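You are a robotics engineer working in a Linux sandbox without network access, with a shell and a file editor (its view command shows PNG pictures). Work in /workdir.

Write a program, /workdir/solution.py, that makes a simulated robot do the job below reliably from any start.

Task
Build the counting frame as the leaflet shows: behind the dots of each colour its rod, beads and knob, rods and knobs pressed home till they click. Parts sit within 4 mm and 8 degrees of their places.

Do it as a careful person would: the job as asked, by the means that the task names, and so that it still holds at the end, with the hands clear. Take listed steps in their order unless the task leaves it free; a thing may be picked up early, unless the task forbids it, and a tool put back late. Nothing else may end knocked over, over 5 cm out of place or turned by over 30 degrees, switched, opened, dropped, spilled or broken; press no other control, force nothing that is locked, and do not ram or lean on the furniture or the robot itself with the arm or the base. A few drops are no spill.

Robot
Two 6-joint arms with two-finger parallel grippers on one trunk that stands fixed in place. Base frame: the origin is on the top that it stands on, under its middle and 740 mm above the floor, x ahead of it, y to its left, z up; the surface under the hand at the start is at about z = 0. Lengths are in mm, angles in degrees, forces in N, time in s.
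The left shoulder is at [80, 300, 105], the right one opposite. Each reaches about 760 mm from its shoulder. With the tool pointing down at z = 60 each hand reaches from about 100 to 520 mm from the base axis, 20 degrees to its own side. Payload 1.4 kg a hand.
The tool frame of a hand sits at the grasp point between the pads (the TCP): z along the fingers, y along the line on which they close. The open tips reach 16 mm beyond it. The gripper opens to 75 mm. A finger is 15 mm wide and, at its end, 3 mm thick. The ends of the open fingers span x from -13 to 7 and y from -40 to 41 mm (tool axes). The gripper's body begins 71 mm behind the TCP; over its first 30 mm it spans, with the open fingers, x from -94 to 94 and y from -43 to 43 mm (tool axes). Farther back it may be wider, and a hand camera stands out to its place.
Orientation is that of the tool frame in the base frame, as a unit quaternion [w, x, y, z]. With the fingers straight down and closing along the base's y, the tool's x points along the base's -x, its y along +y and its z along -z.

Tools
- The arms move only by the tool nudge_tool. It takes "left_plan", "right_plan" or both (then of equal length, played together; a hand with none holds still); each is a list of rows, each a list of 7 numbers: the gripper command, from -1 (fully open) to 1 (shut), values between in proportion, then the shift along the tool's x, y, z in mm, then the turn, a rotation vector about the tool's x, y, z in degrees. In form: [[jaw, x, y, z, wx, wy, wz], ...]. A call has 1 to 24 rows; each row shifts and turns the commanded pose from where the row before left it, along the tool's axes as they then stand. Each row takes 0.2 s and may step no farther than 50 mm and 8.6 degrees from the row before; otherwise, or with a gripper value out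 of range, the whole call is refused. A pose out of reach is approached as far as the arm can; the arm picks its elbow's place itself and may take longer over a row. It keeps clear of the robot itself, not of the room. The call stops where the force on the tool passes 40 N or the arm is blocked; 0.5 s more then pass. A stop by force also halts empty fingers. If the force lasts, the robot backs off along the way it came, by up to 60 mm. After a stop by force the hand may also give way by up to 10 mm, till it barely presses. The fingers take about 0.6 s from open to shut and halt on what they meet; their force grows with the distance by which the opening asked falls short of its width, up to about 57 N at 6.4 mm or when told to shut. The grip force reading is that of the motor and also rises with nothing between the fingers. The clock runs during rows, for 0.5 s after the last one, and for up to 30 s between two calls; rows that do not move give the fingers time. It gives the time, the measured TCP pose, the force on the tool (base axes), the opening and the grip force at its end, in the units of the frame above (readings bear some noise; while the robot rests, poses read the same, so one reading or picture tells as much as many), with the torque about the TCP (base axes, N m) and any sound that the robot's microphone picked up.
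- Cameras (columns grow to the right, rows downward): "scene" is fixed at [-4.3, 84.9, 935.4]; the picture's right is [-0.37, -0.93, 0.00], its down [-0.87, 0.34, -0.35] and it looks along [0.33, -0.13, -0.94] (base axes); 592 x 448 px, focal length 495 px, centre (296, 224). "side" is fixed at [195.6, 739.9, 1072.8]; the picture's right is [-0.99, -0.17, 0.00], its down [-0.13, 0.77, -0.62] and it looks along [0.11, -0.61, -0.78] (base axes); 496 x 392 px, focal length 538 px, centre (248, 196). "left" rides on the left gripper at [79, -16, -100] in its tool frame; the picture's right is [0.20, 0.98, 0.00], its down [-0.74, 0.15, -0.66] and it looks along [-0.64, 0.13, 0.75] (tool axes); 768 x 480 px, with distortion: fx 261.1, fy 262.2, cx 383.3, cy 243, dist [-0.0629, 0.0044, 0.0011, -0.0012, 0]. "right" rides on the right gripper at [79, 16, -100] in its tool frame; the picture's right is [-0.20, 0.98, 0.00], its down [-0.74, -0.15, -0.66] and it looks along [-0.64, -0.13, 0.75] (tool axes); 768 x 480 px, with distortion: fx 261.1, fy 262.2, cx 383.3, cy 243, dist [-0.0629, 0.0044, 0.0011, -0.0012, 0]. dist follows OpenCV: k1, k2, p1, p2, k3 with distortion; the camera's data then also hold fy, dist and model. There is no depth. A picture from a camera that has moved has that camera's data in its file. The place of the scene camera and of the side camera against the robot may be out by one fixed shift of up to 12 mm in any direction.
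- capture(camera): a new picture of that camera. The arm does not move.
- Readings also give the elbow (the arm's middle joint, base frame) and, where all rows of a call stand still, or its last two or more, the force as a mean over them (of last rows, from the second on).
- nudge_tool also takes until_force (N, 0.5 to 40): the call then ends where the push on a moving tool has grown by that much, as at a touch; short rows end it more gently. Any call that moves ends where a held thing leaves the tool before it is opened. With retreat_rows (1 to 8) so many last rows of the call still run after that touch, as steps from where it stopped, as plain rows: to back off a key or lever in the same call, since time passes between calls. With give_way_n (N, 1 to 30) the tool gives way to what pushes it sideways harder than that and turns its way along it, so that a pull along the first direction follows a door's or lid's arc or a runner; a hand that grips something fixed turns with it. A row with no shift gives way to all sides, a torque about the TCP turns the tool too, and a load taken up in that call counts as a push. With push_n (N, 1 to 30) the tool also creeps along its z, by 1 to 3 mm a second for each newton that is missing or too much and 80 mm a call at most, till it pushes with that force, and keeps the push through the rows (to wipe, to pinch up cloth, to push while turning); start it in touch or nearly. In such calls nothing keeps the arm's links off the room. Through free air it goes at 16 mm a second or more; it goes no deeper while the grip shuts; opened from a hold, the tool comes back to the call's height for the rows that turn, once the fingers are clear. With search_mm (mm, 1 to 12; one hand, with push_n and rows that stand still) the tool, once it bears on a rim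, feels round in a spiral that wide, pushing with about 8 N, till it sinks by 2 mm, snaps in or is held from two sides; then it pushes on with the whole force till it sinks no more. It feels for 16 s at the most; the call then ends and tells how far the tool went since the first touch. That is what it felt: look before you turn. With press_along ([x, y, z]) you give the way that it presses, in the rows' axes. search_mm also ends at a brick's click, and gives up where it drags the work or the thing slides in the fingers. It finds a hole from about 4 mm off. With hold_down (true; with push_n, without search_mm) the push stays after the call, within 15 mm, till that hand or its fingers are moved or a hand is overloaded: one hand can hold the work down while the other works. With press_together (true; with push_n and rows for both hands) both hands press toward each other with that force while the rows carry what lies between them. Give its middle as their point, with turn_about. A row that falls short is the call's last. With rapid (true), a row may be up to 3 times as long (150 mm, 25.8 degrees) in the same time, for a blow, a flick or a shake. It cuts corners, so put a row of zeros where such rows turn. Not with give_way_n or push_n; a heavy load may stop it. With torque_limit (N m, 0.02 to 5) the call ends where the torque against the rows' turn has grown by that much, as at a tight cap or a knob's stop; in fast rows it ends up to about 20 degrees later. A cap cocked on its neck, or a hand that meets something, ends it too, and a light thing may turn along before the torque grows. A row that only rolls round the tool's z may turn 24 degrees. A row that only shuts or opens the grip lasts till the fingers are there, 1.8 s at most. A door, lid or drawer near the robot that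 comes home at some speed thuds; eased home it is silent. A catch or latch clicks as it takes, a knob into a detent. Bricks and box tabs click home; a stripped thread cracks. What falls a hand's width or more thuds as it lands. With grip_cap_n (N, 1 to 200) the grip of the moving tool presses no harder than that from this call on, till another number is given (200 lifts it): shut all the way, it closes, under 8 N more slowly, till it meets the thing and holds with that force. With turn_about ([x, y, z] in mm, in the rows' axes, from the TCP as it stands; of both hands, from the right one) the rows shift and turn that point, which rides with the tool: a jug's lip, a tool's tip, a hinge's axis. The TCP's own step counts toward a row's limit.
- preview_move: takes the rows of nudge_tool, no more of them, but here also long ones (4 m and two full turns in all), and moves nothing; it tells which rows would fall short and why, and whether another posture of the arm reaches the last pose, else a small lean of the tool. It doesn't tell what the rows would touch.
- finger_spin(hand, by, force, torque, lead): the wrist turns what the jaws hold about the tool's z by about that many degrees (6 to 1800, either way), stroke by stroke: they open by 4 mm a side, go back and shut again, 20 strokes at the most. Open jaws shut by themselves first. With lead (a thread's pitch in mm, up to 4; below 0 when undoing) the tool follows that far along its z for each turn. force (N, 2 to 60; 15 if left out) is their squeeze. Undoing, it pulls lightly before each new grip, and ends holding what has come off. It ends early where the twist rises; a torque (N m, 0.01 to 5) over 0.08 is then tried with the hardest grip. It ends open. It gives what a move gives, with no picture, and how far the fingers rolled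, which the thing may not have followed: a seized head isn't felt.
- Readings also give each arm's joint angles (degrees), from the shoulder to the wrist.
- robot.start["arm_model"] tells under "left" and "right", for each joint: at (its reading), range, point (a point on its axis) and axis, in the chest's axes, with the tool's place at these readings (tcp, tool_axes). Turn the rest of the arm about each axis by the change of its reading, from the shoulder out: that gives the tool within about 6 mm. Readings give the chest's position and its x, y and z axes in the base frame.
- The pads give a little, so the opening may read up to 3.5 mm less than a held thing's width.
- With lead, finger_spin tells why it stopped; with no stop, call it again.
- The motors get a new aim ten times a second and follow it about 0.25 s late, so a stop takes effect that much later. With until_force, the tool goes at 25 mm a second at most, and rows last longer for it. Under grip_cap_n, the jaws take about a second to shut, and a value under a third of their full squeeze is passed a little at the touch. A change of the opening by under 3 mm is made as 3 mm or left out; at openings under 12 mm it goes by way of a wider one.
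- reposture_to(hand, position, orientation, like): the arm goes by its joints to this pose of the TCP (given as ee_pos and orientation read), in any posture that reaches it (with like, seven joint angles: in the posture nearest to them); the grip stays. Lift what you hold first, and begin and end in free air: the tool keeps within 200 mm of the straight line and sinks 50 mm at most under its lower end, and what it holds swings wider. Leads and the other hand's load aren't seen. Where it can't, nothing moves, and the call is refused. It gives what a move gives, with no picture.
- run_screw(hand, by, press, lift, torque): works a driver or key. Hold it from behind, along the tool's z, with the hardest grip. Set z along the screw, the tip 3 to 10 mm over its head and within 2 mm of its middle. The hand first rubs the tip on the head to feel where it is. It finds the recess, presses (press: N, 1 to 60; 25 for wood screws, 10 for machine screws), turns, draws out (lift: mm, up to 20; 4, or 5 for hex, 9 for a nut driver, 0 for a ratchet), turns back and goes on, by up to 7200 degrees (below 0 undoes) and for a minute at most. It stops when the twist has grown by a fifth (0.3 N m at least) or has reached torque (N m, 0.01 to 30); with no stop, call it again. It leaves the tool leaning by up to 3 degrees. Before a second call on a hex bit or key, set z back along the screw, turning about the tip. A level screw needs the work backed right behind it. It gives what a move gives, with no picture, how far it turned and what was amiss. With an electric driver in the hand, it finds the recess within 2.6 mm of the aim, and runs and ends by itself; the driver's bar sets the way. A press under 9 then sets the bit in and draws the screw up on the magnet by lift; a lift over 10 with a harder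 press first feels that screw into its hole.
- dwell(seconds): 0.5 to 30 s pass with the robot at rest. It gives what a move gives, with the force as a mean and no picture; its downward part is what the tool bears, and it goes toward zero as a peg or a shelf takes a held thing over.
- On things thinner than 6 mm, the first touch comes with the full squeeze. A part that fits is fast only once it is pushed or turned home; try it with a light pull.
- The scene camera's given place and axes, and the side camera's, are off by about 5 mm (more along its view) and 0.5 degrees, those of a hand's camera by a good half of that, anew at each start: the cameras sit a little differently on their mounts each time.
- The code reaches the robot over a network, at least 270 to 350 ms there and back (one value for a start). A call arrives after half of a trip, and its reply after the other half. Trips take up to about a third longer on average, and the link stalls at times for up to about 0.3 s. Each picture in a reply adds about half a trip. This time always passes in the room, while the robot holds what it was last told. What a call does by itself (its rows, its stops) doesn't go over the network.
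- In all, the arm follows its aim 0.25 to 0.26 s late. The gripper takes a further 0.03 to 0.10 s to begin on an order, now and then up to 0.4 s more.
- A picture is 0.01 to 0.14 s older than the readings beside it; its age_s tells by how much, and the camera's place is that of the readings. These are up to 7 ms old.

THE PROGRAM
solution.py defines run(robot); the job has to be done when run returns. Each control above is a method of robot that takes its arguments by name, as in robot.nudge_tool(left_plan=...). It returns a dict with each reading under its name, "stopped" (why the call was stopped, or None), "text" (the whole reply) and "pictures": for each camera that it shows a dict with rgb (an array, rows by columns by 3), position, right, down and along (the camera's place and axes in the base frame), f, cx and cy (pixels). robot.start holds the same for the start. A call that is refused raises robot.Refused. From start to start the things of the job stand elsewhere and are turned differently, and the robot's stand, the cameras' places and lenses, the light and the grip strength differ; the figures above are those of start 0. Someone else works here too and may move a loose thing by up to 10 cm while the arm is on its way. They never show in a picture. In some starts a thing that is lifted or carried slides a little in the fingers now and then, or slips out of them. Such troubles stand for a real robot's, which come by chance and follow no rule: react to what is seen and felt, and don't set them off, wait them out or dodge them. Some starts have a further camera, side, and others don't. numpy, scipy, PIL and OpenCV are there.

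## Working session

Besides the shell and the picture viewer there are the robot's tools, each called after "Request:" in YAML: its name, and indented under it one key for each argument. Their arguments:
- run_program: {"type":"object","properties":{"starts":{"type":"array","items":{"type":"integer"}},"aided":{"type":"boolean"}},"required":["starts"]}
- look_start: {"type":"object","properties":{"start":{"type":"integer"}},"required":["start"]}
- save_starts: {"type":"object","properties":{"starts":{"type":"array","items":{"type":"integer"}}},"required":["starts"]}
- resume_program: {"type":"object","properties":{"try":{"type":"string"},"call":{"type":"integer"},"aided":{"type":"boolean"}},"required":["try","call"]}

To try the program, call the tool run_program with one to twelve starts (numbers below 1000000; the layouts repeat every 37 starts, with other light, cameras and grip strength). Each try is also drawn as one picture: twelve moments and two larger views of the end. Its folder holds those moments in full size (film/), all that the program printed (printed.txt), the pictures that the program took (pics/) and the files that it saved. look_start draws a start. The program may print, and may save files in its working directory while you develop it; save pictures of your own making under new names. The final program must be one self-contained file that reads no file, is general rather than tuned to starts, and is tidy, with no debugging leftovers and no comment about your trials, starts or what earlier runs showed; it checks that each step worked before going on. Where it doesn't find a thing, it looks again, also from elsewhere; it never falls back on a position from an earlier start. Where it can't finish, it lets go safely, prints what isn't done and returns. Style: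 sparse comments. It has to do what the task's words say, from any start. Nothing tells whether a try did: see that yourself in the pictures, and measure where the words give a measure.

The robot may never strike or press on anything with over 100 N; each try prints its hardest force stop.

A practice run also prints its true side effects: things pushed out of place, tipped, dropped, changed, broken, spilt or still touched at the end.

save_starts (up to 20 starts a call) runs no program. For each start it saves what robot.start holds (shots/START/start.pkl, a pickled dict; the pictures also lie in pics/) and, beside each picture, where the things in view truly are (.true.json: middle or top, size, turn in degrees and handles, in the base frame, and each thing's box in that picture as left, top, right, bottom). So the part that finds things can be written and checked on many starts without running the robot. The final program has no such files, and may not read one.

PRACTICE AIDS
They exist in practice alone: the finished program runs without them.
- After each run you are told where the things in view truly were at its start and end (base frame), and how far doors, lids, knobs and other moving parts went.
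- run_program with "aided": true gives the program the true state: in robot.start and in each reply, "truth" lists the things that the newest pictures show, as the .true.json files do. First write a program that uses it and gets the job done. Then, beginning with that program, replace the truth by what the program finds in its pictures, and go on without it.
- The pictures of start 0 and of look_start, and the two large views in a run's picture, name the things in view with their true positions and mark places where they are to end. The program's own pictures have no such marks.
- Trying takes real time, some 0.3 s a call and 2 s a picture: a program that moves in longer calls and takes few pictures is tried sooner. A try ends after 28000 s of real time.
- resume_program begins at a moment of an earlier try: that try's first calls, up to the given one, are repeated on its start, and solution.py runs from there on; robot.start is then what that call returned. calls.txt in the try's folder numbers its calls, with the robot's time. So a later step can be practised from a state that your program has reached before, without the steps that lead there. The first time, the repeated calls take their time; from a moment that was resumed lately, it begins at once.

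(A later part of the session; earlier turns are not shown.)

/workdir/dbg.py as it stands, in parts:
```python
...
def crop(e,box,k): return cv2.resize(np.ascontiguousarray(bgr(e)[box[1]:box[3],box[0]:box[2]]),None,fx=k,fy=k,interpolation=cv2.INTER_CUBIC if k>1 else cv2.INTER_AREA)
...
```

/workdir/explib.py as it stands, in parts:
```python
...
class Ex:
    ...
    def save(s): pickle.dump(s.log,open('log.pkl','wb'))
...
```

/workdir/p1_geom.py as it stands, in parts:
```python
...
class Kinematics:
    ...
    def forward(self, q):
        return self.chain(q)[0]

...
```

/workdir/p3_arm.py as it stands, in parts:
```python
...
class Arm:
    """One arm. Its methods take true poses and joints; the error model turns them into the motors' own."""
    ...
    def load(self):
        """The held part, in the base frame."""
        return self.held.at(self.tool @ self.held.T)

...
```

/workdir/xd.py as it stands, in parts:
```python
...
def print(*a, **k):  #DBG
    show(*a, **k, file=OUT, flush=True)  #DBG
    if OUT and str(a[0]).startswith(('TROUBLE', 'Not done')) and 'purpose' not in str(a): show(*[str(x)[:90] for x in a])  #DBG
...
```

View /workdir/runs/055_start35/film.png

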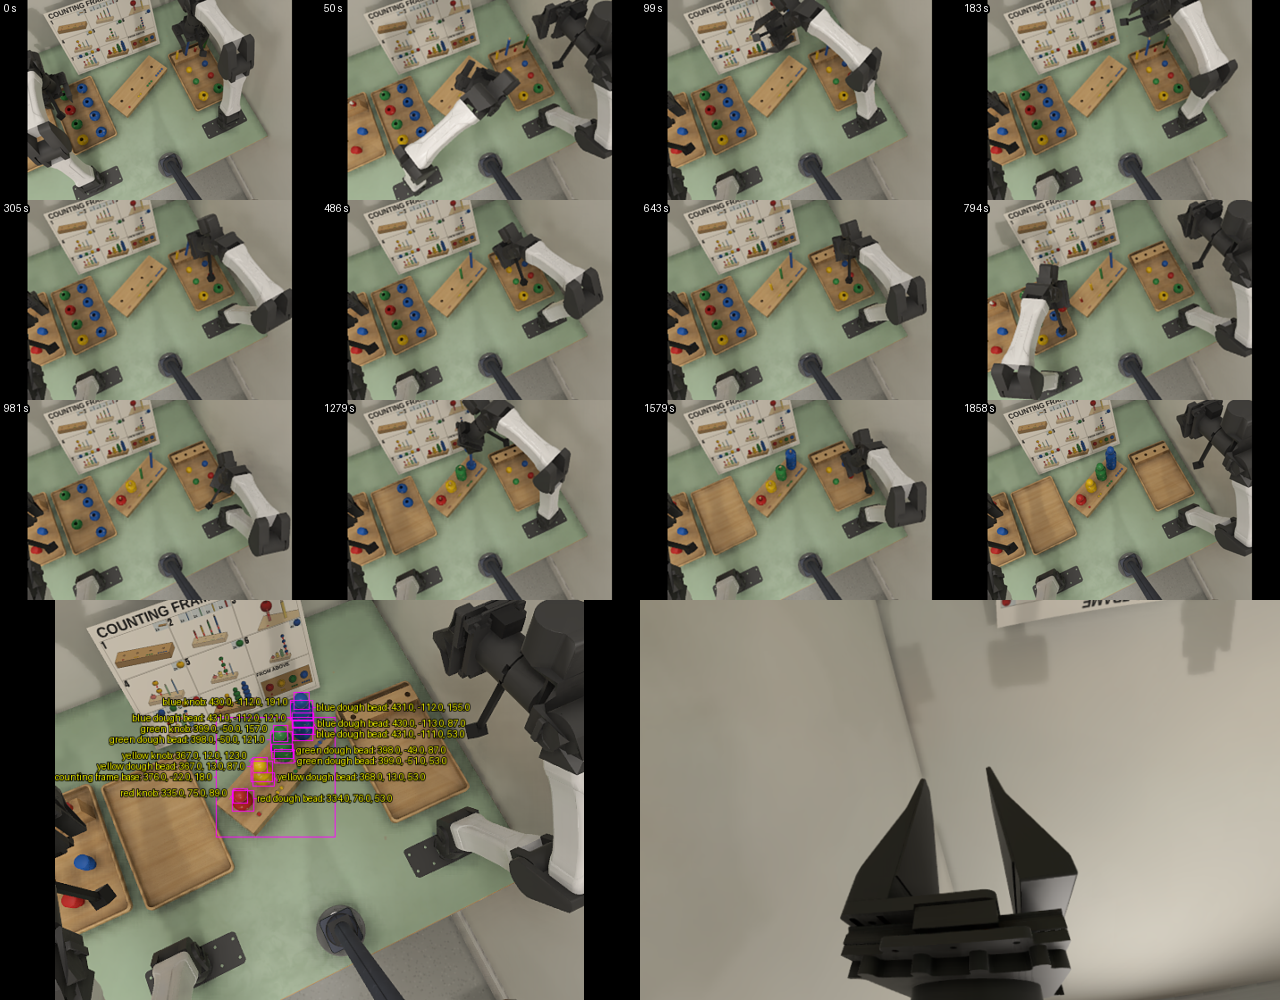

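```bash
cd /workdir; ls runs/055_start35 runs/055_start35/film; for s in 35 36 37 38 39; do echo == $s; cat runs/055_start$s/printed.txt; grep -ci "snap" runs/055_start$s/calls.txt; done; head -5 runs/055_start35/calls.txt
```

```text
runs/055_start35:
calls.txt
film
film.png
pics
printed.txt
solution.py

runs/055_start35/film:
00_0s.png
01_50s.png
02_99s.png
03_183s.png
04_305s.png
05_486s.png
06_643s.png
07_794s.png
08_981s.png
09_1279s.png
10_1579s.png
11_1858s.png
== 35
Trying again: the red rod is not where it was
The counting frame is built.
0
== 36
Trying again: the green bead is not where it was
The counting frame is built.
0
== 37
Trying again: the green bead is not where it was
The counting frame is built.
0
== 38
Trying again: the green knob is not where it was
The counting frame is built.
0
== 39
The counting frame is built.
0
1 4.4 s nudge_tool
2 8.9 s nudge_tool
3 10.5 s nudge_tool
4 14.9 s nudge_tool
5 19.4 s nudge_tool
```

```bash
cd /workdir && cat > ends.py <<'E'
import sys, glob
from PIL import Image
run=sys.argv[1]
ds=sorted(glob.glob('runs/%s_start*'%run)); ds=[d for d in ds if glob.glob(d+'/film.png')]
if len(sys.argv)>2: ds=[d for d in ds if d.split('start')[1] in sys.argv[2:]]
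W,H=640,400
out=Image.new('RGB',(W*2,H*((len(ds)+1)//2)))
for i,d in enumerate(ds):
    im=Image.open(d+'/film.png').crop((0,600,640,1000))
    out.paste(im,(W*(i%2),H*(i//2)))
out.save('ends.png'); print(ds)
E
python3 ends.py 055 36 37 38 39
```

```text
['runs/055_start36', 'runs/055_start37', 'runs/055_start38', 'runs/055_start39']
```

View /workdir/ends.png

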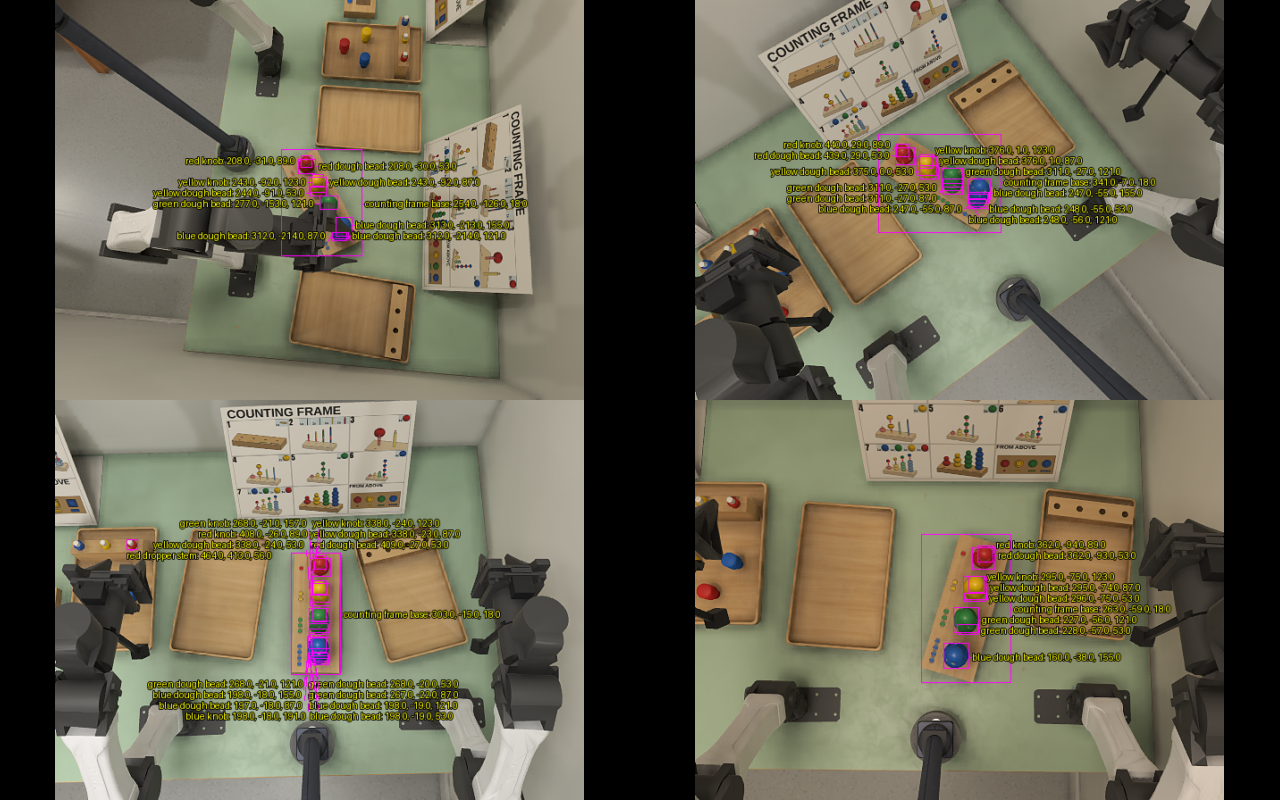

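View /workdir/runs/055_start36/film.png

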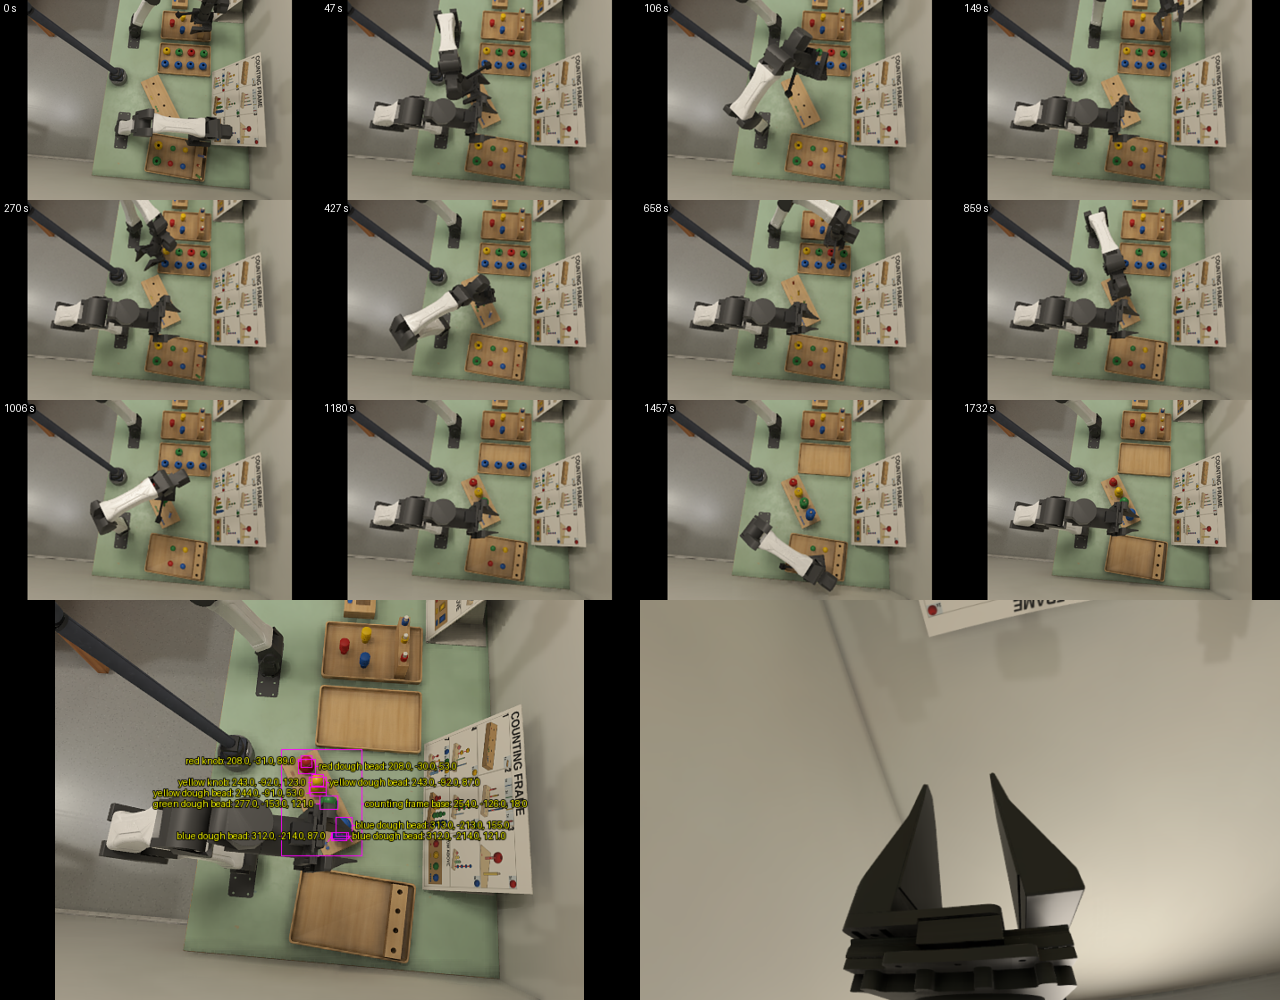

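```bash
cd /workdir && cat p5_job.py | grep -v '#DBG'
```

```text
# ---------------------------------------------------------------- the job

OPENING = {"rod": 34.0, "bead": 57.0, "knob": 44.0}
RELEASE = {"rod": 30.0, "bead": 53.0, "knob": 40.0}
# A bead is soft and dents: the cap on the grip force for it, and how far the pads are to sink in.
SQUEEZE, SUNK = 1.3, (3.7, 8)
# Where the middle of a part is to lie in the hand, and how near the fingers must come to that (tool axes).
IN_HAND = {"bead": np.array([-1, 0, 5]), "knob": np.array([-1.5, 0, 7])}
LEEWAY = {"rod": [2.5, 0.9, 3], "bead": [3, 1.8, 2.5], "knob": [2, 1.1, 2]}
TILTS, YAWS = np.arange(-15.0, 50, 5), np.arange(-180.0, 180, 10)
BEST_TILT = {"rod": (18, 12), "bead": (15, 6), "knob": (10, 12)}
LEAN = {"rod": 7.0, "bead": 0.0, "knob": -9.0}
OVER_RIM = 13.0
# Where else the way in is sought, one try after another (along and across the camera's view).
SWEEP = np.array([[0, 0, 0], [0, 0, 0], [4, 0, 0], [-4, 0, 0], [0, 1.6, 0], [0, -1.6, 0], [8, 0, 0], [-8, 0, 0]])
TRIES = 7


def leaflet_steps():
    """Each part at its seat in the board's frame, in the leaflet's order."""
    rods = [Part("rod", c, pose(socket(c) - HOLE_DEPTH * UP)) for c in COLOURS[::-1]]
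    beads = [Part("bead", c, pose(socket(c) + (i + 0.5) * BEAD_HEIGHT * UP)) for c in COLOURS for i in range(beads_for(c))]
    knobs = [Part("knob", c, pose(rod_top(c) + (KNOB_RADIUS - PEG_LENGTH) * UP)) for c in COLOURS]
    return rods + beads + knobs


def rod_top(colour):
    return socket(colour) + (rod_length(colour) - HOLE_DEPTH) * UP


def entry(step):
    """Where a part's lower end first meets what takes it, in the board's frame."""
    return socket(step.colour) if step.kind == "rod" else rod_top(step.colour)


def grip_height(part):
    return max(rod_length(part.colour) - 50, 47) if part.kind == "rod" else 0


def full_depth(step, held):
    """How far a part is taken down from its entry. A bead is let go where the rod's top comes near the palm."""
    depth = entry(step)[2] - step.tip[2]
    if step.kind != "bead":
        return depth
    return min(depth - 2, (54 + held.place[2]) / abs(held.T[2, 2]) + step.below)


def backed(T, back, up):
    """These tool poses, drawn back toward the camera's side and raised."""
    return shifted(T, back * unit(T[..., :3, 0] * [1, 1, 0]) + up * UP)


def grasp_of(part, R, rise=0.0):
    return pose(apply(part.T, grip_height(part) * UP) + rise * UP - R @ IN_HAND.get(part.kind, 0 * UP), R)


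# via: a spot where the part is set down to be taken anew. rise: how much higher than usual it is gripped.
Grasp = collections.namedtuple("Grasp", "burden arm part R rise via")


class Job:
    def __init__(self, robot):
        self.robot = robot
        self.arms = [Arm(robot, side) for side in ("left", "right")]
        self.room, self.steps = Room(self.arms), leaflet_steps()
        self.cameras = [name for name in robot.start["pictures"] if name not in ("left", "right")]
        self.camera_shift = {name: np.zeros(3) for name in self.cameras}
        self.site, self.sightings, self.failed = None, [], []

    # ------------------------------------------------------------ finding things

    def overview(self, camera):
        view = View(self.robot.capture(camera=camera)["pictures"][camera])
        view.T = shifted(view.T, self.camera_shift[camera])
        globe = unit(lattice((1, 1), (1, 1), (1, 1)))
        return view.hide([ball[:3] + ball[3] * globe for arm in self.arms for ball in arm.balls(arm.joints)], 0)

    def park(self, arm, swing=0):
        goal = Arm.PARK + [swing, 0, 0, 0, 0, 0]
        if abs(arm.joints - goal).max() > 8:
            self.room.travel(arm, goal)

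    def use(self, arm):
        for other in self.arms:
            if other is not arm:
                self.park(other)

    def fold_arms(self):
        for arm in self.arms:
            here = arm.tool
            outward = here[:3, 3] - arm.kin.foot
            arm.glide(pose(here[:3, 3] * [1, 1, 0] - 50 * unit(outward * [1, 1, 0]) + 260 * UP,
                           attitude(heading(outward), 30)), 20)
            arm.follow([np.r_[arm.joints[0], Arm.PARK[1:]]])
            arm.follow([Arm.PARK])

    def set_board(self, T):
        self.site, self.room.board = T, on_table(T)
        corners = apply(T, lattice((145, 145), (55, 55), (0, 1)))
        self.room.back = max(self.room.back, corners[:, 0].max() + 10)

    def board_outline(self, eye):
        return board_outline(eye, self.room.fitted)

    def board_views(self):
        """Pictures that may show the board: with the arms parked, swung aside, and looking at its last place."""
        for swing in (0, 35, 60):
            for arm in self.arms:
                self.park(arm, swing)
            yield from map(self.overview, self.cameras)
            yield from (arm.look() for arm in self.arms if swing)
        for arm in self.arms if self.site is not None else []:
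            yield from self.looks(arm, [self.site[:3, 3]], (330, 480), 0.75, 2)

    def looks(self, arm, points, reach, steep, count, level=False):
        """Pictures of these points by a hand's camera, from so many sides."""
        self.use(arm)
        for q in self.room.varied(self.room.lookouts(arm, points, reach, steep, level), count):
            self.room.travel(arm, q)
            yield arm.look()

    def find_board(self):
        """Returns the view that showed it."""
        headings = np.arange(0, 360, 2.0) if self.site is None else heading(self.site[:3, 0]) + np.arange(-50, 50, 2.0)
        for view in self.board_views():
            fit = spot_board(view, self.room.fitted, headings)
            if fit:
                if self.site is None or norm(twist(inv(self.site) @ fit.T) * [1, 1, 0, 0, 0, 2.5]) > 8:
                    self.set_board(on_table(fit.T))
                return view
        raise Trouble("the board is not to be seen")

    def calibrate(self, low):
        """Look at the board from several postures to learn how far the arms' readings are off."""
        board = self.room.board
        ends = apply(board, [socket("red"), socket("blue")]) if not low else apply(board, [[-50, 0, 36], [50, 0, 36]])
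        self.sightings.append([])
        for arm in self.arms[::-1 if low else 1]:
            views = []
            for view in self.looks(arm, ends, (130, 330) if low else (200, 450), 0.62, 5, low):
                views.append(view)
                fit = view.search(self.board_outline, board, [15] * 3 + [5] * 3, view.swung(board, 9, 0.9, 3), 4)
                if fit.share > 0.75:
                    self.sightings[-1].append((arm, arm.read + arm.play, fit))
            if views and not low:
                arm.find_fingers(views)
        if len(self.sightings[-1]) < 3:
            self.sightings.pop()
            raise Trouble("the hands' cameras do not find the board")
        board = fit_errors(self.arms, self.sightings)
        self.set_board(board)

    def overviews(self):
        """Pictures by the fixed cameras, whose places are put right by the board on the first time."""
        views = []
        for arm in self.arms:
            self.park(arm)
        for camera in self.cameras:
            view = self.overview(camera)
            if not self.room.trays and not self.camera_shift[camera].any():
                fit = spot_board(view, self.room.fitted)
                if fit and norm(self.room.board[:3, 3] - fit.T[:3, 3]) < 30:
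                    self.camera_shift[camera] = self.room.board[:3, 3] - fit.T[:3, 3]
                    view.T = shifted(view.T, self.camera_shift[camera])
                    if camera == self.cameras[0]:
                        self.room.right = spot_wall(view, self.room.board)
            views.append(view)
        return views

    def survey(self):
        """Find every loose part, by the fixed cameras and by both hands' cameras."""
        room, sightings = self.room, []
        for _ in range(3):
            views = self.overviews()
            for arm, side in zip(self.arms, (1, -1)):
                middle = np.array([330, max(room.board[1, 3] + side * 260, room.right + 130), 30])
                views += self.looks(arm, middle + [[-110, 0, 0], [130, 0, 40]], (250, 420), 0.7, 3)
            sightings += [sighting for view in views for sighting in spot_parts(view.without(room.built()), room.board, bool(room.fitted))]
            self.take_stock(sightings)
            if len(room.trays) < 2:
                self.find_trays(views)
            if len(room.loose) + len(room.fitted) == len(self.steps):
                break

    def find_trays(self, views):
        room = self.room
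        groups = [[p.place for p in room.loose if (p.place[1] - room.board[1, 3]) * side > 0] for side in (1, -1)]
        fits = [spot_tray(views, np.mean(group, 0)) for group in groups if group]
        room.trays = max(room.trays, [on_table(fit.T) for fit in fits if fit], key=len)

    def take_stock(self, sightings):
        """Keep the best supported sightings, as many of each sort as the leaflet still needs."""
        room, votes, bores = self.room, {}, {}
        for rating, part, signs in sorted(sightings, key=lambda sighting: -sighting[0]):
            same = next((p for p in votes if p.name == part.name and norm(p.place - part.place) < 20), part)
            votes[same], bores[same] = votes.get(same, 0) + rating ** 2, bores.get(same, 0) + signs
        for part, signs in bores.items():
            part.tipped = BORES[signs.argmax()] if signs.max() > 1.25 * signs[BORES[:, 2] > 0.95].max() else None
        room.loose = []
        for step in self.steps[len(room.fitted):]:
            left = max([room.board[1, 3]] + [part.place[1] for part in room.loose])
            fits = [p for p in votes if p.name == step.name and p.place[1] < room.left
                    and all(norm(p.place - o.place) > 24 for o in room.loose)]
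            if fits:
                stray = (lambda p: p.place[1] > left + 50) if step.kind == "knob" else (lambda p: False)
                room.loose.append(max(fits, key=lambda p: votes[p] * (0.2 if stray(p) else 1)))
        if not room.fitted:
            places = np.array([part.place for part in room.loose] + [room.board[:3, 3]])
            room.floor, room.back = 24.0, max(room.back, places[:, 0].max() + 35)
            room.right = min(room.right, places[:, 1].min() - 45)
            if len(room.loose) == len(self.steps):
                room.left = places[:, 1].max() + 85
        holes = sorted((part.place * [1, 1, 0] for part in room.loose if part.kind == "rod"), key=lambda place: place[1])
        if holes:
            room.rack = max(room.rack, string(holes[0], holes[-1], RACK_HALF, 8), key=len)

    # ------------------------------------------------------------ choosing grasps

    def pick_burdens(self, arm, part, rise=0.0):
        """For each tilt and yaw of the hand. Yaws at which a grasp has failed at this place count as awkward."""
        grasps = grasp_of(part, attitude(YAWS, TILTS[:, None]), rise).reshape(-1, 4, 4)
        away = backed(grasps, 45, 25) if part.kind == "rod" else backed(grasps, 10, 50)
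        runs = np.stack([away, shifted(grasps, 30 * UP), grasps], 1)
        burdens = self.room.burden(arm, runs, OPENING[part.kind], skip=[part])
        if part.kind != "rod":
            burdens += 2 * np.maximum(self.room.hidden(arm, away, part), self.room.hidden(arm, grasps, part))
        burdens = burdens.reshape(len(TILTS), -1)
        for grasp in self.failed:
            if norm(grasp.part.place - part.place) < 20 and grasp.rise == rise:
                burdens += 30 * (abs(turn(2, YAWS)[:, :, 1] @ grasp.R[:, 1]) > 0.88)
        return burdens

    def placing(self, arm, held, step):
        """The easiest way to fit a held part: burden, yaw of the hand, and how far to go down from the entry."""
        entries = pose(apply(self.room.board, entry(step)), turn(2, YAWS))
        hold = pose(held.below * UP) @ inv(held.T)
        column = [part for part in self.room.fitted if part.colour == step.colour]
        full, lean, ways = full_depth(step, held), LEAN[step.kind], []
        for depth in [full] + [full - less for less in (12, 24, 36) if step.kind == "bead" and full - less > 22]:
            stages = [pose(14 * UP, turn(1, lean)), pose(0 * UP, turn(1, lean)) if lean else pose(-depth / 2 * UP), pose(-depth * UP)]
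            runs = entries[:, None] @ np.array(stages) @ hold
            burdens = self.room.burden(arm, runs, RELEASE[step.kind], held, column, 25 * bool(lean)) + (full - depth) / 4
            ways.append((burdens.min(), YAWS[burdens.argmin()], depth))
            if burdens.min() < 8:
                break
        return min(ways, key=lambda way: way[0])

    def choose(self, step):
        """The easiest grasp for a step."""
        def best(arm, part, onward, via=None, rise=0.0):
            total = self.pick_burdens(arm, part, rise) + onward[:, None]
            i, j = np.unravel_index(total.argmin(), total.shape)
            return Grasp(total[i, j], arm, part, attitude(YAWS[j], TILTS[i]), rise, via)

        holds = [step.at(inv(grasp_of(step.at(np.eye(4)), attitude(0, tilt)))) for tilt in TILTS]
        usual, scope = BEST_TILT[step.kind]
        placing = {}
        for arm in self.arms:
            burdens = np.array([self.placing(arm, held, step)[0] if tilt > 0 else np.inf for held, tilt in zip(holds, TILTS)])
            if step.kind == "rod":
                # A rod may lean in the rack, and then sits in the hand at the next tilt.
                burdens = np.minimum(maximum_filter1d(burdens, 3), burdens + 25)
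            placing[arm] = burdens + ((TILTS - usual) / scope) ** 2
        parts = [part for part in self.room.loose if part.name == step.name and part.tipped is None]
        options = [best(arm, part, placing[arm]) for arm in self.arms for part in parts]
        if options and step.kind != "rod" and min(option.burden for option in options) > 30:
            onward = {spot: min(best(arm, spot, placing[arm]).burden for arm in self.arms) + 12 for spot in self.room.spots(step)}
            for arm in self.arms:
                costs = {spot: cost + self.pick_burdens(arm, spot).min(1) for spot, cost in onward.items() if cost < 60}
                for spot in sorted(costs, key=lambda spot: costs[spot].min())[:2]:
                    options += [best(arm, part, costs[spot] + rise, spot, rise) for part in parts for rise in (0.0, OVER_RIM)]
        grasp = min(options, key=lambda option: option.burden, default=None)
        if grasp is None or np.isinf(grasp.burden):
            raise Trouble("no %s is %s" % (step.name, "within reach" if parts else "to be seen"))
        return grasp
```

```bash
cd /workdir && python3 - <<'E'
import pickle, glob, numpy as np, solution as S
st=pickle.load(open(sorted(glob.glob('shots/*/start.pkl'))[0],'rb'))
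class R: start=st
a=S.Arm(R,'right'); print(S.Arm.PARK, a.kin.forward(S.Arm.PARK)[:3,3].round())
E
```

```text
[  0. -28.  74.  60.   0.   0.] [ 309. -300.  443.]
```

Request:
run_program:
  starts: [40,41,42,43,44,45,46]

```text
start 40: the program ran to its end; ended at 1867 s after 731 calls; force stops 0; side effects: none; picture: runs/056_start40/film.png
truly, at the start (base frame, mm): counting frame base middle [331.0, -32.0, 18.0], turned -23.0 degrees; red dough bead middle [344.0, 245.0, 22.0], turned 92.0 degrees; yellow dough bead middle [177.0, -270.0, 22.0], turned 142.0 degrees; yellow dough bead middle [198.0, 238.0, 22.0], turned -80.0 degrees; green dough bead middle [272.0, 238.0, 22.0], turned -174.0 degrees; green dough bead middle [420.0, 246.0, 22.0], turned -33.0 degrees; green dough bead middle [188.0, -349.0, 22.0], turned 111.0 degrees; blue dough bead middle [197.0, 155.0, 22.0], turned -127.0 degrees; blue dough bead middle [276.0, 155.0, 22.0], turned 14.0 degrees; blue dough bead middle [419.0, 164.0, 22.0], turned 155.0 degrees; blue dough bead middle [346.0, 162.0, 22.0], turned -64.0 degrees; red rod middle [395.0, -317.0, 43.0], turned -85.0 degrees; red knob middle [259.0, -344.0, 20.0], turned -85.0 degrees; yellow rod middle [387.0, -221.0, 60.0], turned -85.0 degrees; yellow knob middle [319.0, -259.0, 20.0], turned -85.0 degrees; green rod middle [398.0, -364.0, 77.0], turned -85.0 degrees
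truly, at the end (base frame, mm): counting frame base middle [331.0, -32.0, 18.0], turned -23.0 degrees; red dough bead middle [237.0, 16.0, 53.0], turned -27.0 degrees; yellow dough bead middle [301.0, -12.0, 87.0], turned -136.0 degrees; yellow dough bead middle [302.0, -11.0, 53.0], turned 151.0 degrees; green dough bead middle [367.0, -39.0, 53.0], turned 167.0 degrees; green dough bead middle [366.0, -39.0, 87.0], turned -116.0 degrees; green dough bead middle [366.0, -39.0, 121.0], turned -139.0 degrees; blue dough bead middle [431.0, -66.0, 121.0], turned -116.0 degrees; blue dough bead middle [431.0, -67.0, 53.0], turned -34.0 degrees; blue dough bead middle [431.0, -66.0, 155.0], turned 97.0 degrees; blue dough bead middle [431.0, -66.0, 87.0], turned -102.0 degrees; red knob middle [237.0, 15.0, 89.0], turned -16.0 degrees; yellow rod middle [302.0, -12.0, 69.0], turned -38.0 degrees; yellow knob middle [302.0, -12.0, 123.0], turned -46.0 degrees; green rod middle [366.0, -39.0, 86.0], turned -16.0 degrees; green knob middle [366.0, -39.0, 157.0], turned -44.0 degrees
Trying again: the left arm fell short
Trying again: the left arm fell short
The counting frame is built.

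start 41: the program ran to its end; ended at 1736 s after 703 calls; force stops 0; side effects: none; picture: runs/056_start41/film.png
truly, at the start (base frame, mm): counting frame base middle [365.0, -227.0, 18.0], turned -175.0 degrees; red dough bead middle [376.0, 59.0, 22.0], turned 99.0 degrees; yellow dough bead middle [232.0, -420.0, 22.0], turned 134.0 degrees; yellow dough bead middle [232.0, 34.0, 22.0], turned -73.0 degrees; green dough bead middle [305.0, 43.0, 22.0], turned -167.0 degrees; green dough bead middle [451.0, 68.0, 22.0], turned -26.0 degrees; green dough bead middle [231.0, -499.0, 22.0], turned 103.0 degrees; blue dough bead middle [241.0, -48.0, 22.0], turned -120.0 degrees; blue dough bead middle [318.0, -39.0, 22.0], turned 21.0 degrees; blue dough bead middle [460.0, -13.0, 22.0], turned 162.0 degrees; blue dough bead middle [387.0, -24.0, 22.0], turned -57.0 degrees; red rod middle [440.0, -497.0, 43.0], turned -93.0 degrees; red knob middle [303.0, -505.0, 20.0], turned -93.0 degrees; yellow rod middle [446.0, -401.0, 60.0], turned -93.0 degrees; yellow knob middle [374.0, -429.0, 20.0], turned -93.0 degrees; green rod middle [438.0, -545.0, 77.0], turned -93.0 degrees
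truly, at the end (base frame, mm): counting frame base middle [364.0, -226.0, 18.0], turned -176.0 degrees; red dough bead middle [469.0, -226.0, 53.0], turned 33.0 degrees; yellow dough bead middle [399.0, -232.0, 53.0], turned 125.0 degrees; yellow dough bead middle [400.0, -231.0, 87.0], turned -91.0 degrees; green dough bead middle [330.0, -235.0, 87.0], turned 125.0 degrees; green dough bead middle [330.0, -236.0, 121.0], turned -64.0 degrees; green dough bead middle [329.0, -236.0, 53.0], turned 140.0 degrees; blue dough bead middle [259.0, -241.0, 155.0], turned -113.0 degrees; blue dough bead middle [260.0, -240.0, 121.0], turned -6.0 degrees; blue dough bead middle [259.0, -241.0, 87.0], turned 142.0 degrees; blue dough bead middle [260.0, -240.0, 53.0], turned -80.0 degrees; red rod middle [469.0, -226.0, 52.0], turned -72.0 degrees; red knob middle [469.0, -226.0, 89.0], turned -33.0 degrees; yellow rod middle [399.0, -231.0, 69.0], turned -84.0 degrees; yellow knob middle [399.0, -231.0, 123.0], turned -82.0 degrees; green rod middle [329.0, -236.0, 86.0], turned -33.0 degrees
Trying again: the right arm was stopped: stopped in row 9 (right hand): the held thing left the tool; the commanded pose is now the measured one
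The counting frame is built.

start 42: the program ran to its end; ended at 1546 s after 623 calls; force stops 0; side effects: none; picture: runs/056_start42/film.png
truly, at the start (base frame, mm): counting frame base middle [363.0, -207.0, 18.0], turned 10.0 degrees; red dough bead middle [346.0, 58.0, 22.0], turned 79.0 degrees; yellow dough bead middle [137.0, -481.0, 22.0], turned 150.0 degrees; yellow dough bead middle [202.0, 84.0, 22.0], turned -93.0 degrees; green dough bead middle [274.0, 68.0, 22.0], turned 173.0 degrees; green dough bead middle [419.0, 41.0, 22.0], turned -46.0 degrees; green dough bead middle [159.0, -556.0, 22.0], turned 119.0 degrees; blue dough bead middle [182.0, 3.0, 22.0], turned -140.0 degrees; blue dough bead middle [258.0, -14.0, 22.0], turned 1.0 degrees; blue dough bead middle [400.0, -38.0, 22.0], turned 142.0 degrees; blue dough bead middle [328.0, -23.0, 22.0], turned -77.0 degrees; red rod middle [359.0, -495.0, 43.0], turned -77.0 degrees; red knob middle [229.0, -541.0, 20.0], turned -77.0 degrees; yellow rod middle [337.0, -401.0, 60.0], turned -77.0 degrees; yellow knob middle [276.0, -448.0, 20.0], turned -77.0 degrees; green rod middle [370.0, -541.0, 77.0], turned -77.0 degrees
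truly, at the end (base frame, mm): counting frame base middle [362.0, -206.0, 18.0], turned 10.0 degrees; red dough bead middle [258.0, -217.0, 53.0], turned 59.0 degrees; yellow dough bead middle [326.0, -205.0, 53.0], turned -172.0 degrees; yellow dough bead middle [327.0, -205.0, 87.0], turned -72.0 degrees; green dough bead middle [395.0, -194.0, 53.0], turned 137.0 degrees; green dough bead middle [396.0, -193.0, 87.0], turned -25.0 degrees; green dough bead middle [396.0, -194.0, 121.0], turned -145.0 degrees; blue dough bead middle [464.0, -181.0, 155.0], turned 96.0 degrees; blue dough bead middle [466.0, -181.0, 53.0], turned -25.0 degrees; blue dough bead middle [465.0, -181.0, 121.0], turned 156.0 degrees; blue dough bead middle [464.0, -181.0, 87.0], turned -110.0 degrees; red rod middle [258.0, -218.0, 52.0], turned -39.0 degrees; red knob middle [258.0, -218.0, 89.0], turned -86.0 degrees; yellow rod middle [327.0, -206.0, 69.0], turned -47.0 degrees; yellow knob middle [327.0, -206.0, 123.0], turned -36.0 degrees; green rod middle [395.0, -193.0, 86.0], turned -19.0 degrees
The counting frame is built.

start 43: the program ran to its end; ended at 1632 s after 639 calls; force stops 0; side effects: none; picture: runs/056_start43/film.png
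truly, at the start (base frame, mm): counting frame base middle [365.0, -278.0, 18.0], turned 108.0 degrees; red dough bead middle [333.0, 46.0, 22.0], turned 88.0 degrees; yellow dough bead middle [187.0, -516.0, 22.0], turned 134.0 degrees; yellow dough bead middle [186.0, 50.0, 22.0], turned -84.0 degrees; green dough bead middle [260.0, 45.0, 22.0], turned -178.0 degrees; green dough bead middle [408.0, 41.0, 22.0], turned -37.0 degrees; green dough bead middle [187.0, -595.0, 22.0], turned 103.0 degrees; blue dough bead middle [179.0, -33.0, 22.0], turned -131.0 degrees; blue dough bead middle [257.0, -38.0, 22.0], turned 10.0 degrees; blue dough bead middle [401.0, -41.0, 22.0], turned 151.0 degrees; blue dough bead middle [328.0, -37.0, 22.0], turned -68.0 degrees; red rod middle [396.0, -592.0, 43.0], turned -93.0 degrees; red knob middle [258.0, -600.0, 20.0], turned -93.0 degrees; yellow rod middle [402.0, -496.0, 60.0], turned -93.0 degrees; yellow knob middle [330.0, -524.0, 20.0], turned -93.0 degrees; green rod middle [393.0, -640.0, 77.0], turned -93.0 degrees
truly, at the end (base frame, mm): counting frame base middle [365.0, -278.0, 18.0], turned 108.0 degrees; red dough bead middle [390.0, -380.0, 53.0], turned 43.0 degrees; yellow dough bead middle [370.0, -314.0, 53.0], turned 137.0 degrees; yellow dough bead middle [369.0, -314.0, 87.0], turned -104.0 degrees; green dough bead middle [348.0, -248.0, 53.0], turned 48.0 degrees; green dough bead middle [348.0, -247.0, 87.0], turned -82.0 degrees; green dough bead middle [348.0, -248.0, 121.0], turned 145.0 degrees; blue dough bead middle [326.0, -181.0, 155.0], turned 93.0 degrees; blue dough bead middle [326.0, -180.0, 53.0], turned -24.0 degrees; blue dough bead middle [327.0, -181.0, 121.0], turned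 171.0 degrees; blue dough bead middle [326.0, -179.0, 87.0], turned -84.0 degrees; red rod middle [390.0, -381.0, 52.0], turned -43.0 degrees; red knob middle [390.0, -381.0, 89.0], turned -24.0 degrees; yellow rod middle [369.0, -314.0, 69.0], turned -92.0 degrees; yellow knob middle [369.0, -314.0, 123.0], turned -53.0 degrees; green rod middle [348.0, -247.0, 86.0], turned 68.0 degrees
The counting frame is built.

start 44: the program ran to its end; ended at 1693 s after 657 calls; force stops 0; side effects: none; picture: runs/056_start44/film.png
truly, at the start (base frame, mm): counting frame base middle [251.0, -28.0, 18.0], turned 38.0 degrees; red dough bead middle [396.0, 293.0, 22.0], turned 92.0 degrees; yellow dough bead middle [228.0, -251.0, 22.0], turned 139.0 degrees; yellow dough bead middle [250.0, 287.0, 22.0], turned -80.0 degrees; green dough bead middle [324.0, 287.0, 22.0], turned -174.0 degrees; green dough bead middle [471.0, 293.0, 22.0], turned -33.0 degrees; green dough bead middle [235.0, -329.0, 22.0], turned 108.0 degrees; blue dough bead middle [248.0, 204.0, 22.0], turned -127.0 degrees; blue dough bead middle [327.0, 204.0, 22.0], turned 14.0 degrees; blue dough bead middle [471.0, 212.0, 22.0], turned 155.0 degrees; blue dough bead middle [397.0, 211.0, 22.0], turned -64.0 degrees; red rod middle [443.0, -306.0, 43.0], turned -88.0 degrees; red knob middle [307.0, -328.0, 20.0], turned -88.0 degrees; yellow rod middle [439.0, -210.0, 60.0], turned -88.0 degrees; yellow knob middle [370.0, -245.0, 20.0], turned -88.0 degrees; green rod middle [445.0, -354.0, 77.0], turned -88.0 degrees
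truly, at the end (base frame, mm): counting frame base middle [251.0, -28.0, 18.0], turned 39.0 degrees; red dough bead middle [165.0, -88.0, 53.0], turned -5.0 degrees; yellow dough bead middle [219.0, -45.0, 87.0], turned -171.0 degrees; yellow dough bead middle [220.0, -44.0, 53.0], turned 156.0 degrees; green dough bead middle [274.0, -1.0, 87.0], turned 137.0 degrees; green dough bead middle [275.0, -2.0, 53.0], turned -88.0 degrees; green dough bead middle [274.0, -1.0, 121.0], turned -162.0 degrees; blue dough bead middle [328.0, 43.0, 155.0], turned -157.0 degrees; blue dough bead middle [328.0, 43.0, 53.0], turned -16.0 degrees; blue dough bead middle [329.0, 43.0, 87.0], turned 116.0 degrees; blue dough bead middle [328.0, 43.0, 121.0], turned -91.0 degrees; red knob middle [165.0, -88.0, 89.0], turned -17.0 degrees; yellow rod middle [219.0, -45.0, 69.0], turned -137.0 degrees; yellow knob middle [219.0, -45.0, 123.0], turned -41.0 degrees; green rod middle [274.0, -1.0, 86.0], turned -38.0 degrees; green knob middle [274.0, -1.0, 157.0], turned -51.0 degrees
The counting frame is built.

start 45: the program ran to its end; ended at 1643 s after 614 calls; force stops 0; side effects: none; picture: runs/056_start45/film.png
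truly, at the start (base frame, mm): counting frame base middle [314.0, -32.0, 18.0], turned 37.0 degrees; red dough bead middle [381.0, 278.0, 22.0], turned 85.0 degrees; yellow dough bead middle [203.0, -272.0, 22.0], turned 144.0 degrees; yellow dough bead middle [235.0, 288.0, 22.0], turned -87.0 degrees; green dough bead middle [308.0, 280.0, 22.0], turned 179.0 degrees; green dough bead middle [455.0, 269.0, 22.0], turned -40.0 degrees; green dough bead middle [217.0, -349.0, 22.0], turned 113.0 degrees; blue dough bead middle [224.0, 206.0, 22.0], turned -134.0 degrees; blue dough bead middle [302.0, 197.0, 22.0], turned 7.0 degrees; blue dough bead middle [445.0, 188.0, 22.0], turned 148.0 degrees; blue dough bead middle [372.0, 196.0, 22.0], turned -71.0 degrees; red rod middle [422.0, -309.0, 43.0], turned -83.0 degrees; red knob middle [288.0, -342.0, 20.0], turned -83.0 degrees; yellow rod middle [410.0, -214.0, 60.0], turned -83.0 degrees; yellow knob middle [345.0, -254.0, 20.0], turned -83.0 degrees; green rod middle [428.0, -357.0, 77.0], turned -83.0 degrees
truly, at the end (base frame, mm): counting frame base middle [314.0, -32.0, 18.0], turned 37.0 degrees; red dough bead middle [225.0, -89.0, 53.0], turned -25.0 degrees; yellow dough bead middle [281.0, -48.0, 53.0], turned -137.0 degrees; yellow dough bead middle [282.0, -47.0, 87.0], turned 134.0 degrees; green dough bead middle [337.0, -5.0, 53.0], turned 135.0 degrees; green dough bead middle [337.0, -5.0, 87.0], turned -92.0 degrees; green dough bead middle [337.0, -5.0, 121.0], turned -145.0 degrees; blue dough bead middle [394.0, 36.0, 155.0], turned -175.0 degrees; blue dough bead middle [394.0, 37.0, 121.0], turned -35.0 degrees; blue dough bead middle [393.0, 37.0, 87.0], turned 119.0 degrees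; blue dough bead middle [394.0, 35.0, 53.0], turned -98.0 degrees; red rod middle [225.0, -89.0, 52.0], turned -33.0 degrees; red knob middle [225.0, -89.0, 89.0], turned -25.0 degrees; yellow rod middle [281.0, -47.0, 69.0], turned -54.0 degrees; yellow knob middle [281.0, -47.0, 123.0], turned -43.0 degrees; green rod middle [337.0, -6.0, 86.0], turned -34.0 degrees
The counting frame is built.

start 46: the program ran to its end; ended at 1675 s after 670 calls; force stops 0; side effects: none; picture: runs/056_start46/film.png
truly, at the start (base frame, mm): counting frame base middle [287.0, -241.0, 18.0], turned -32.0 degrees; red dough bead middle [360.0, 65.0, 22.0], turned 78.0 degrees; yellow dough bead middle [168.0, -457.0, 22.0], turned 130.0 degrees; yellow dough bead middle [216.0, 93.0, 22.0], turned -94.0 degrees; green dough bead middle [288.0, 76.0, 22.0], turned 172.0 degrees; green dough bead middle [433.0, 47.0, 22.0], turned -47.0 degrees; green dough bead middle [162.0, -536.0, 22.0], turned 99.0 degrees; blue dough bead middle [195.0, 13.0, 22.0], turned -141.0 degrees; blue dough bead middle [271.0, -6.0, 22.0], turned 0.0 degrees; blue dough bead middle [413.0, -32.0, 22.0], turned 141.0 degrees; blue dough bead middle [341.0, -16.0, 22.0], turned -78.0 degrees; red rod middle [371.0, -547.0, 43.0], turned -97.0 degrees; red knob middle [233.0, -546.0, 20.0], turned -97.0 degrees; yellow rod middle [383.0, -452.0, 60.0], turned -97.0 degrees; yellow knob middle [310.0, -475.0, 20.0], turned -97.0 degrees; green rod middle [365.0, -594.0, 77.0], turned -97.0 degrees
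truly, at the end (base frame, mm): counting frame base middle [287.0, -241.0, 18.0], turned -32.0 degrees; red dough bead middle [202.0, -181.0, 53.0], turned 136.0 degrees; yellow dough bead middle [262.0, -216.0, 53.0], turned -150.0 degrees; yellow dough bead middle [262.0, -217.0, 87.0], turned -117.0 degrees; green dough bead middle [321.0, -254.0, 53.0], turned 170.0 degrees; green dough bead middle [321.0, -254.0, 121.0], turned -86.0 degrees; green dough bead middle [321.0, -254.0, 87.0], turned -166.0 degrees; blue dough bead middle [379.0, -291.0, 155.0], turned -134.0 degrees; blue dough bead middle [379.0, -292.0, 87.0], turned -57.0 degrees; blue dough bead middle [380.0, -291.0, 121.0], turned 111.0 degrees; blue dough bead middle [380.0, -291.0, 53.0], turned -117.0 degrees; red rod middle [202.0, -180.0, 52.0], turned 14.0 degrees; red knob middle [202.0, -180.0, 89.0], turned -18.0 degrees; yellow rod middle [261.0, -217.0, 69.0], turned -19.0 degrees; yellow knob middle [261.0, -217.0, 123.0], turned -47.0 degrees; green rod middle [320.0, -254.0, 86.0], turned -46.0 degrees
The counting frame is built.
```

```bash
cd /workdir; python3 ends.py 056 40 41 42 43; cp ends.png endsA.png; python3 ends.py 056 44 45 46
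```

```text
['runs/056_start40', 'runs/056_start41', 'runs/056_start42', 'runs/056_start43']
['runs/056_start44', 'runs/056_start45', 'runs/056_start46']
```

View /workdir/endsA.png

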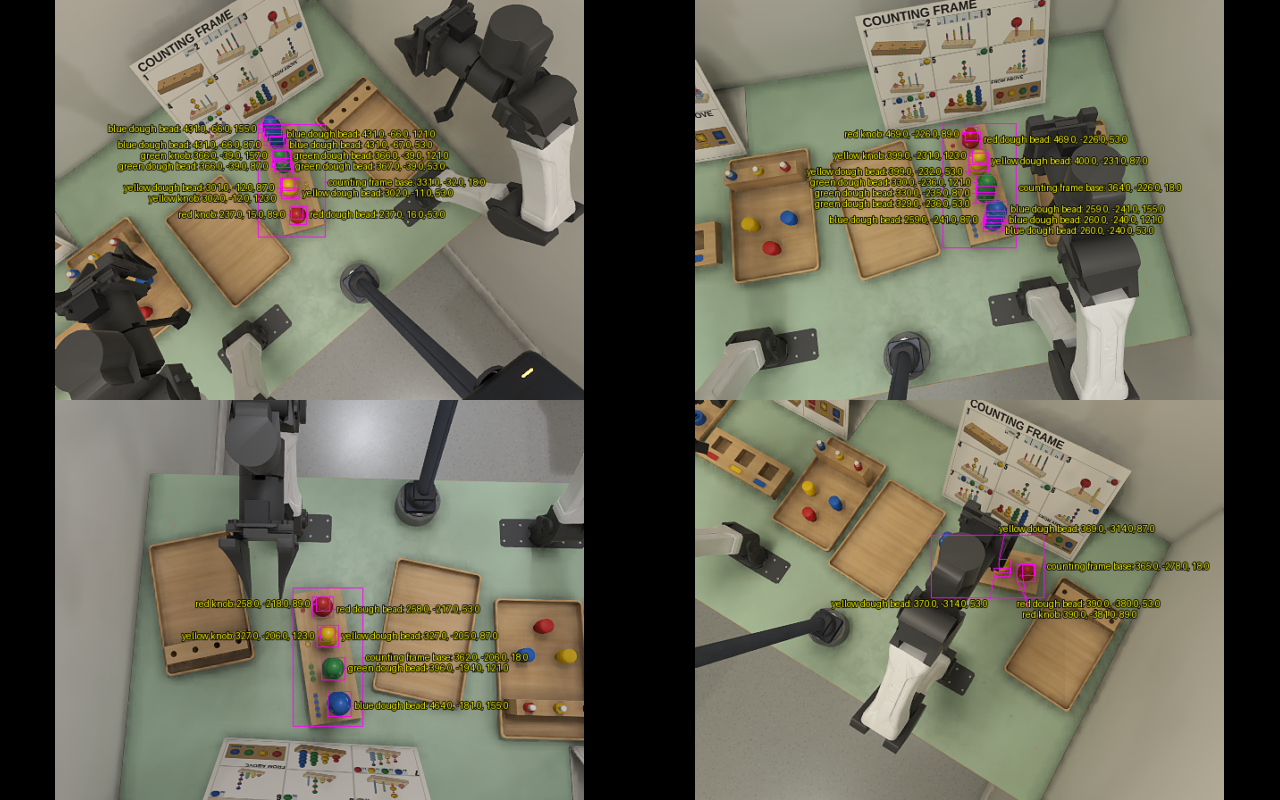

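View /workdir/ends.png

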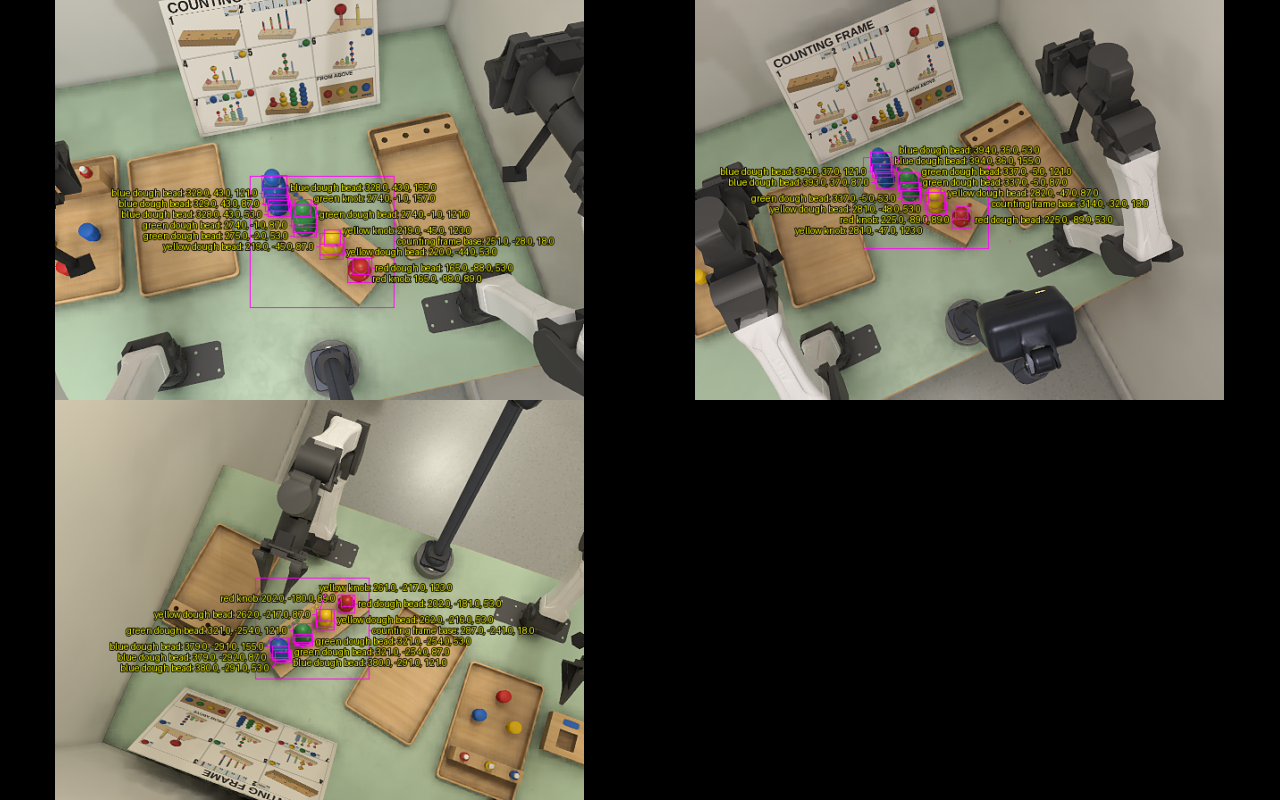

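```bash
cd /workdir && ls runs/056_start43/pics | wc -l; ls runs/056_start43/pics | tail -6; ls runs/056_start43/film; python3 - <<'E'
import glob
from PIL import Image
fs=sorted(glob.glob('runs/056_start43/pics/*.png'))[-2:]+sorted(glob.glob('runs/056_start43/film/*.png'))[-2:]
out=Image.new('RGB',(1536,960))
for i,f in enumerate(fs): out.paste(Image.open(f),(768*(i%2),480*(i//2)))
out.save('ends.png'); print(fs)
E
grep -v "nudge_tool$\|capture$" runs/056_start41/calls.txt | head; grep -v "nudge_tool$\|capture$" runs/056_start40/calls.txt | head
```

```text
396
685_right.json
685_right.png
687_right.json
687_right.png
690_right.json
690_right.png
00_0s.png
01_38s.png
02_97s.png
03_152s.png
04_251s.png
05_365s.png
06_570s.png
07_785s.png
08_977s.png
09_1146s.png
10_1415s.png
11_1632s.png
['runs/056_start43/pics/687_right.png', 'runs/056_start43/pics/690_right.png', 'runs/056_start43/film/10_1415s.png', 'runs/056_start43/film/11_1632s.png']
294 815.7 s reposture_to
329 917.7 s reposture_to
```

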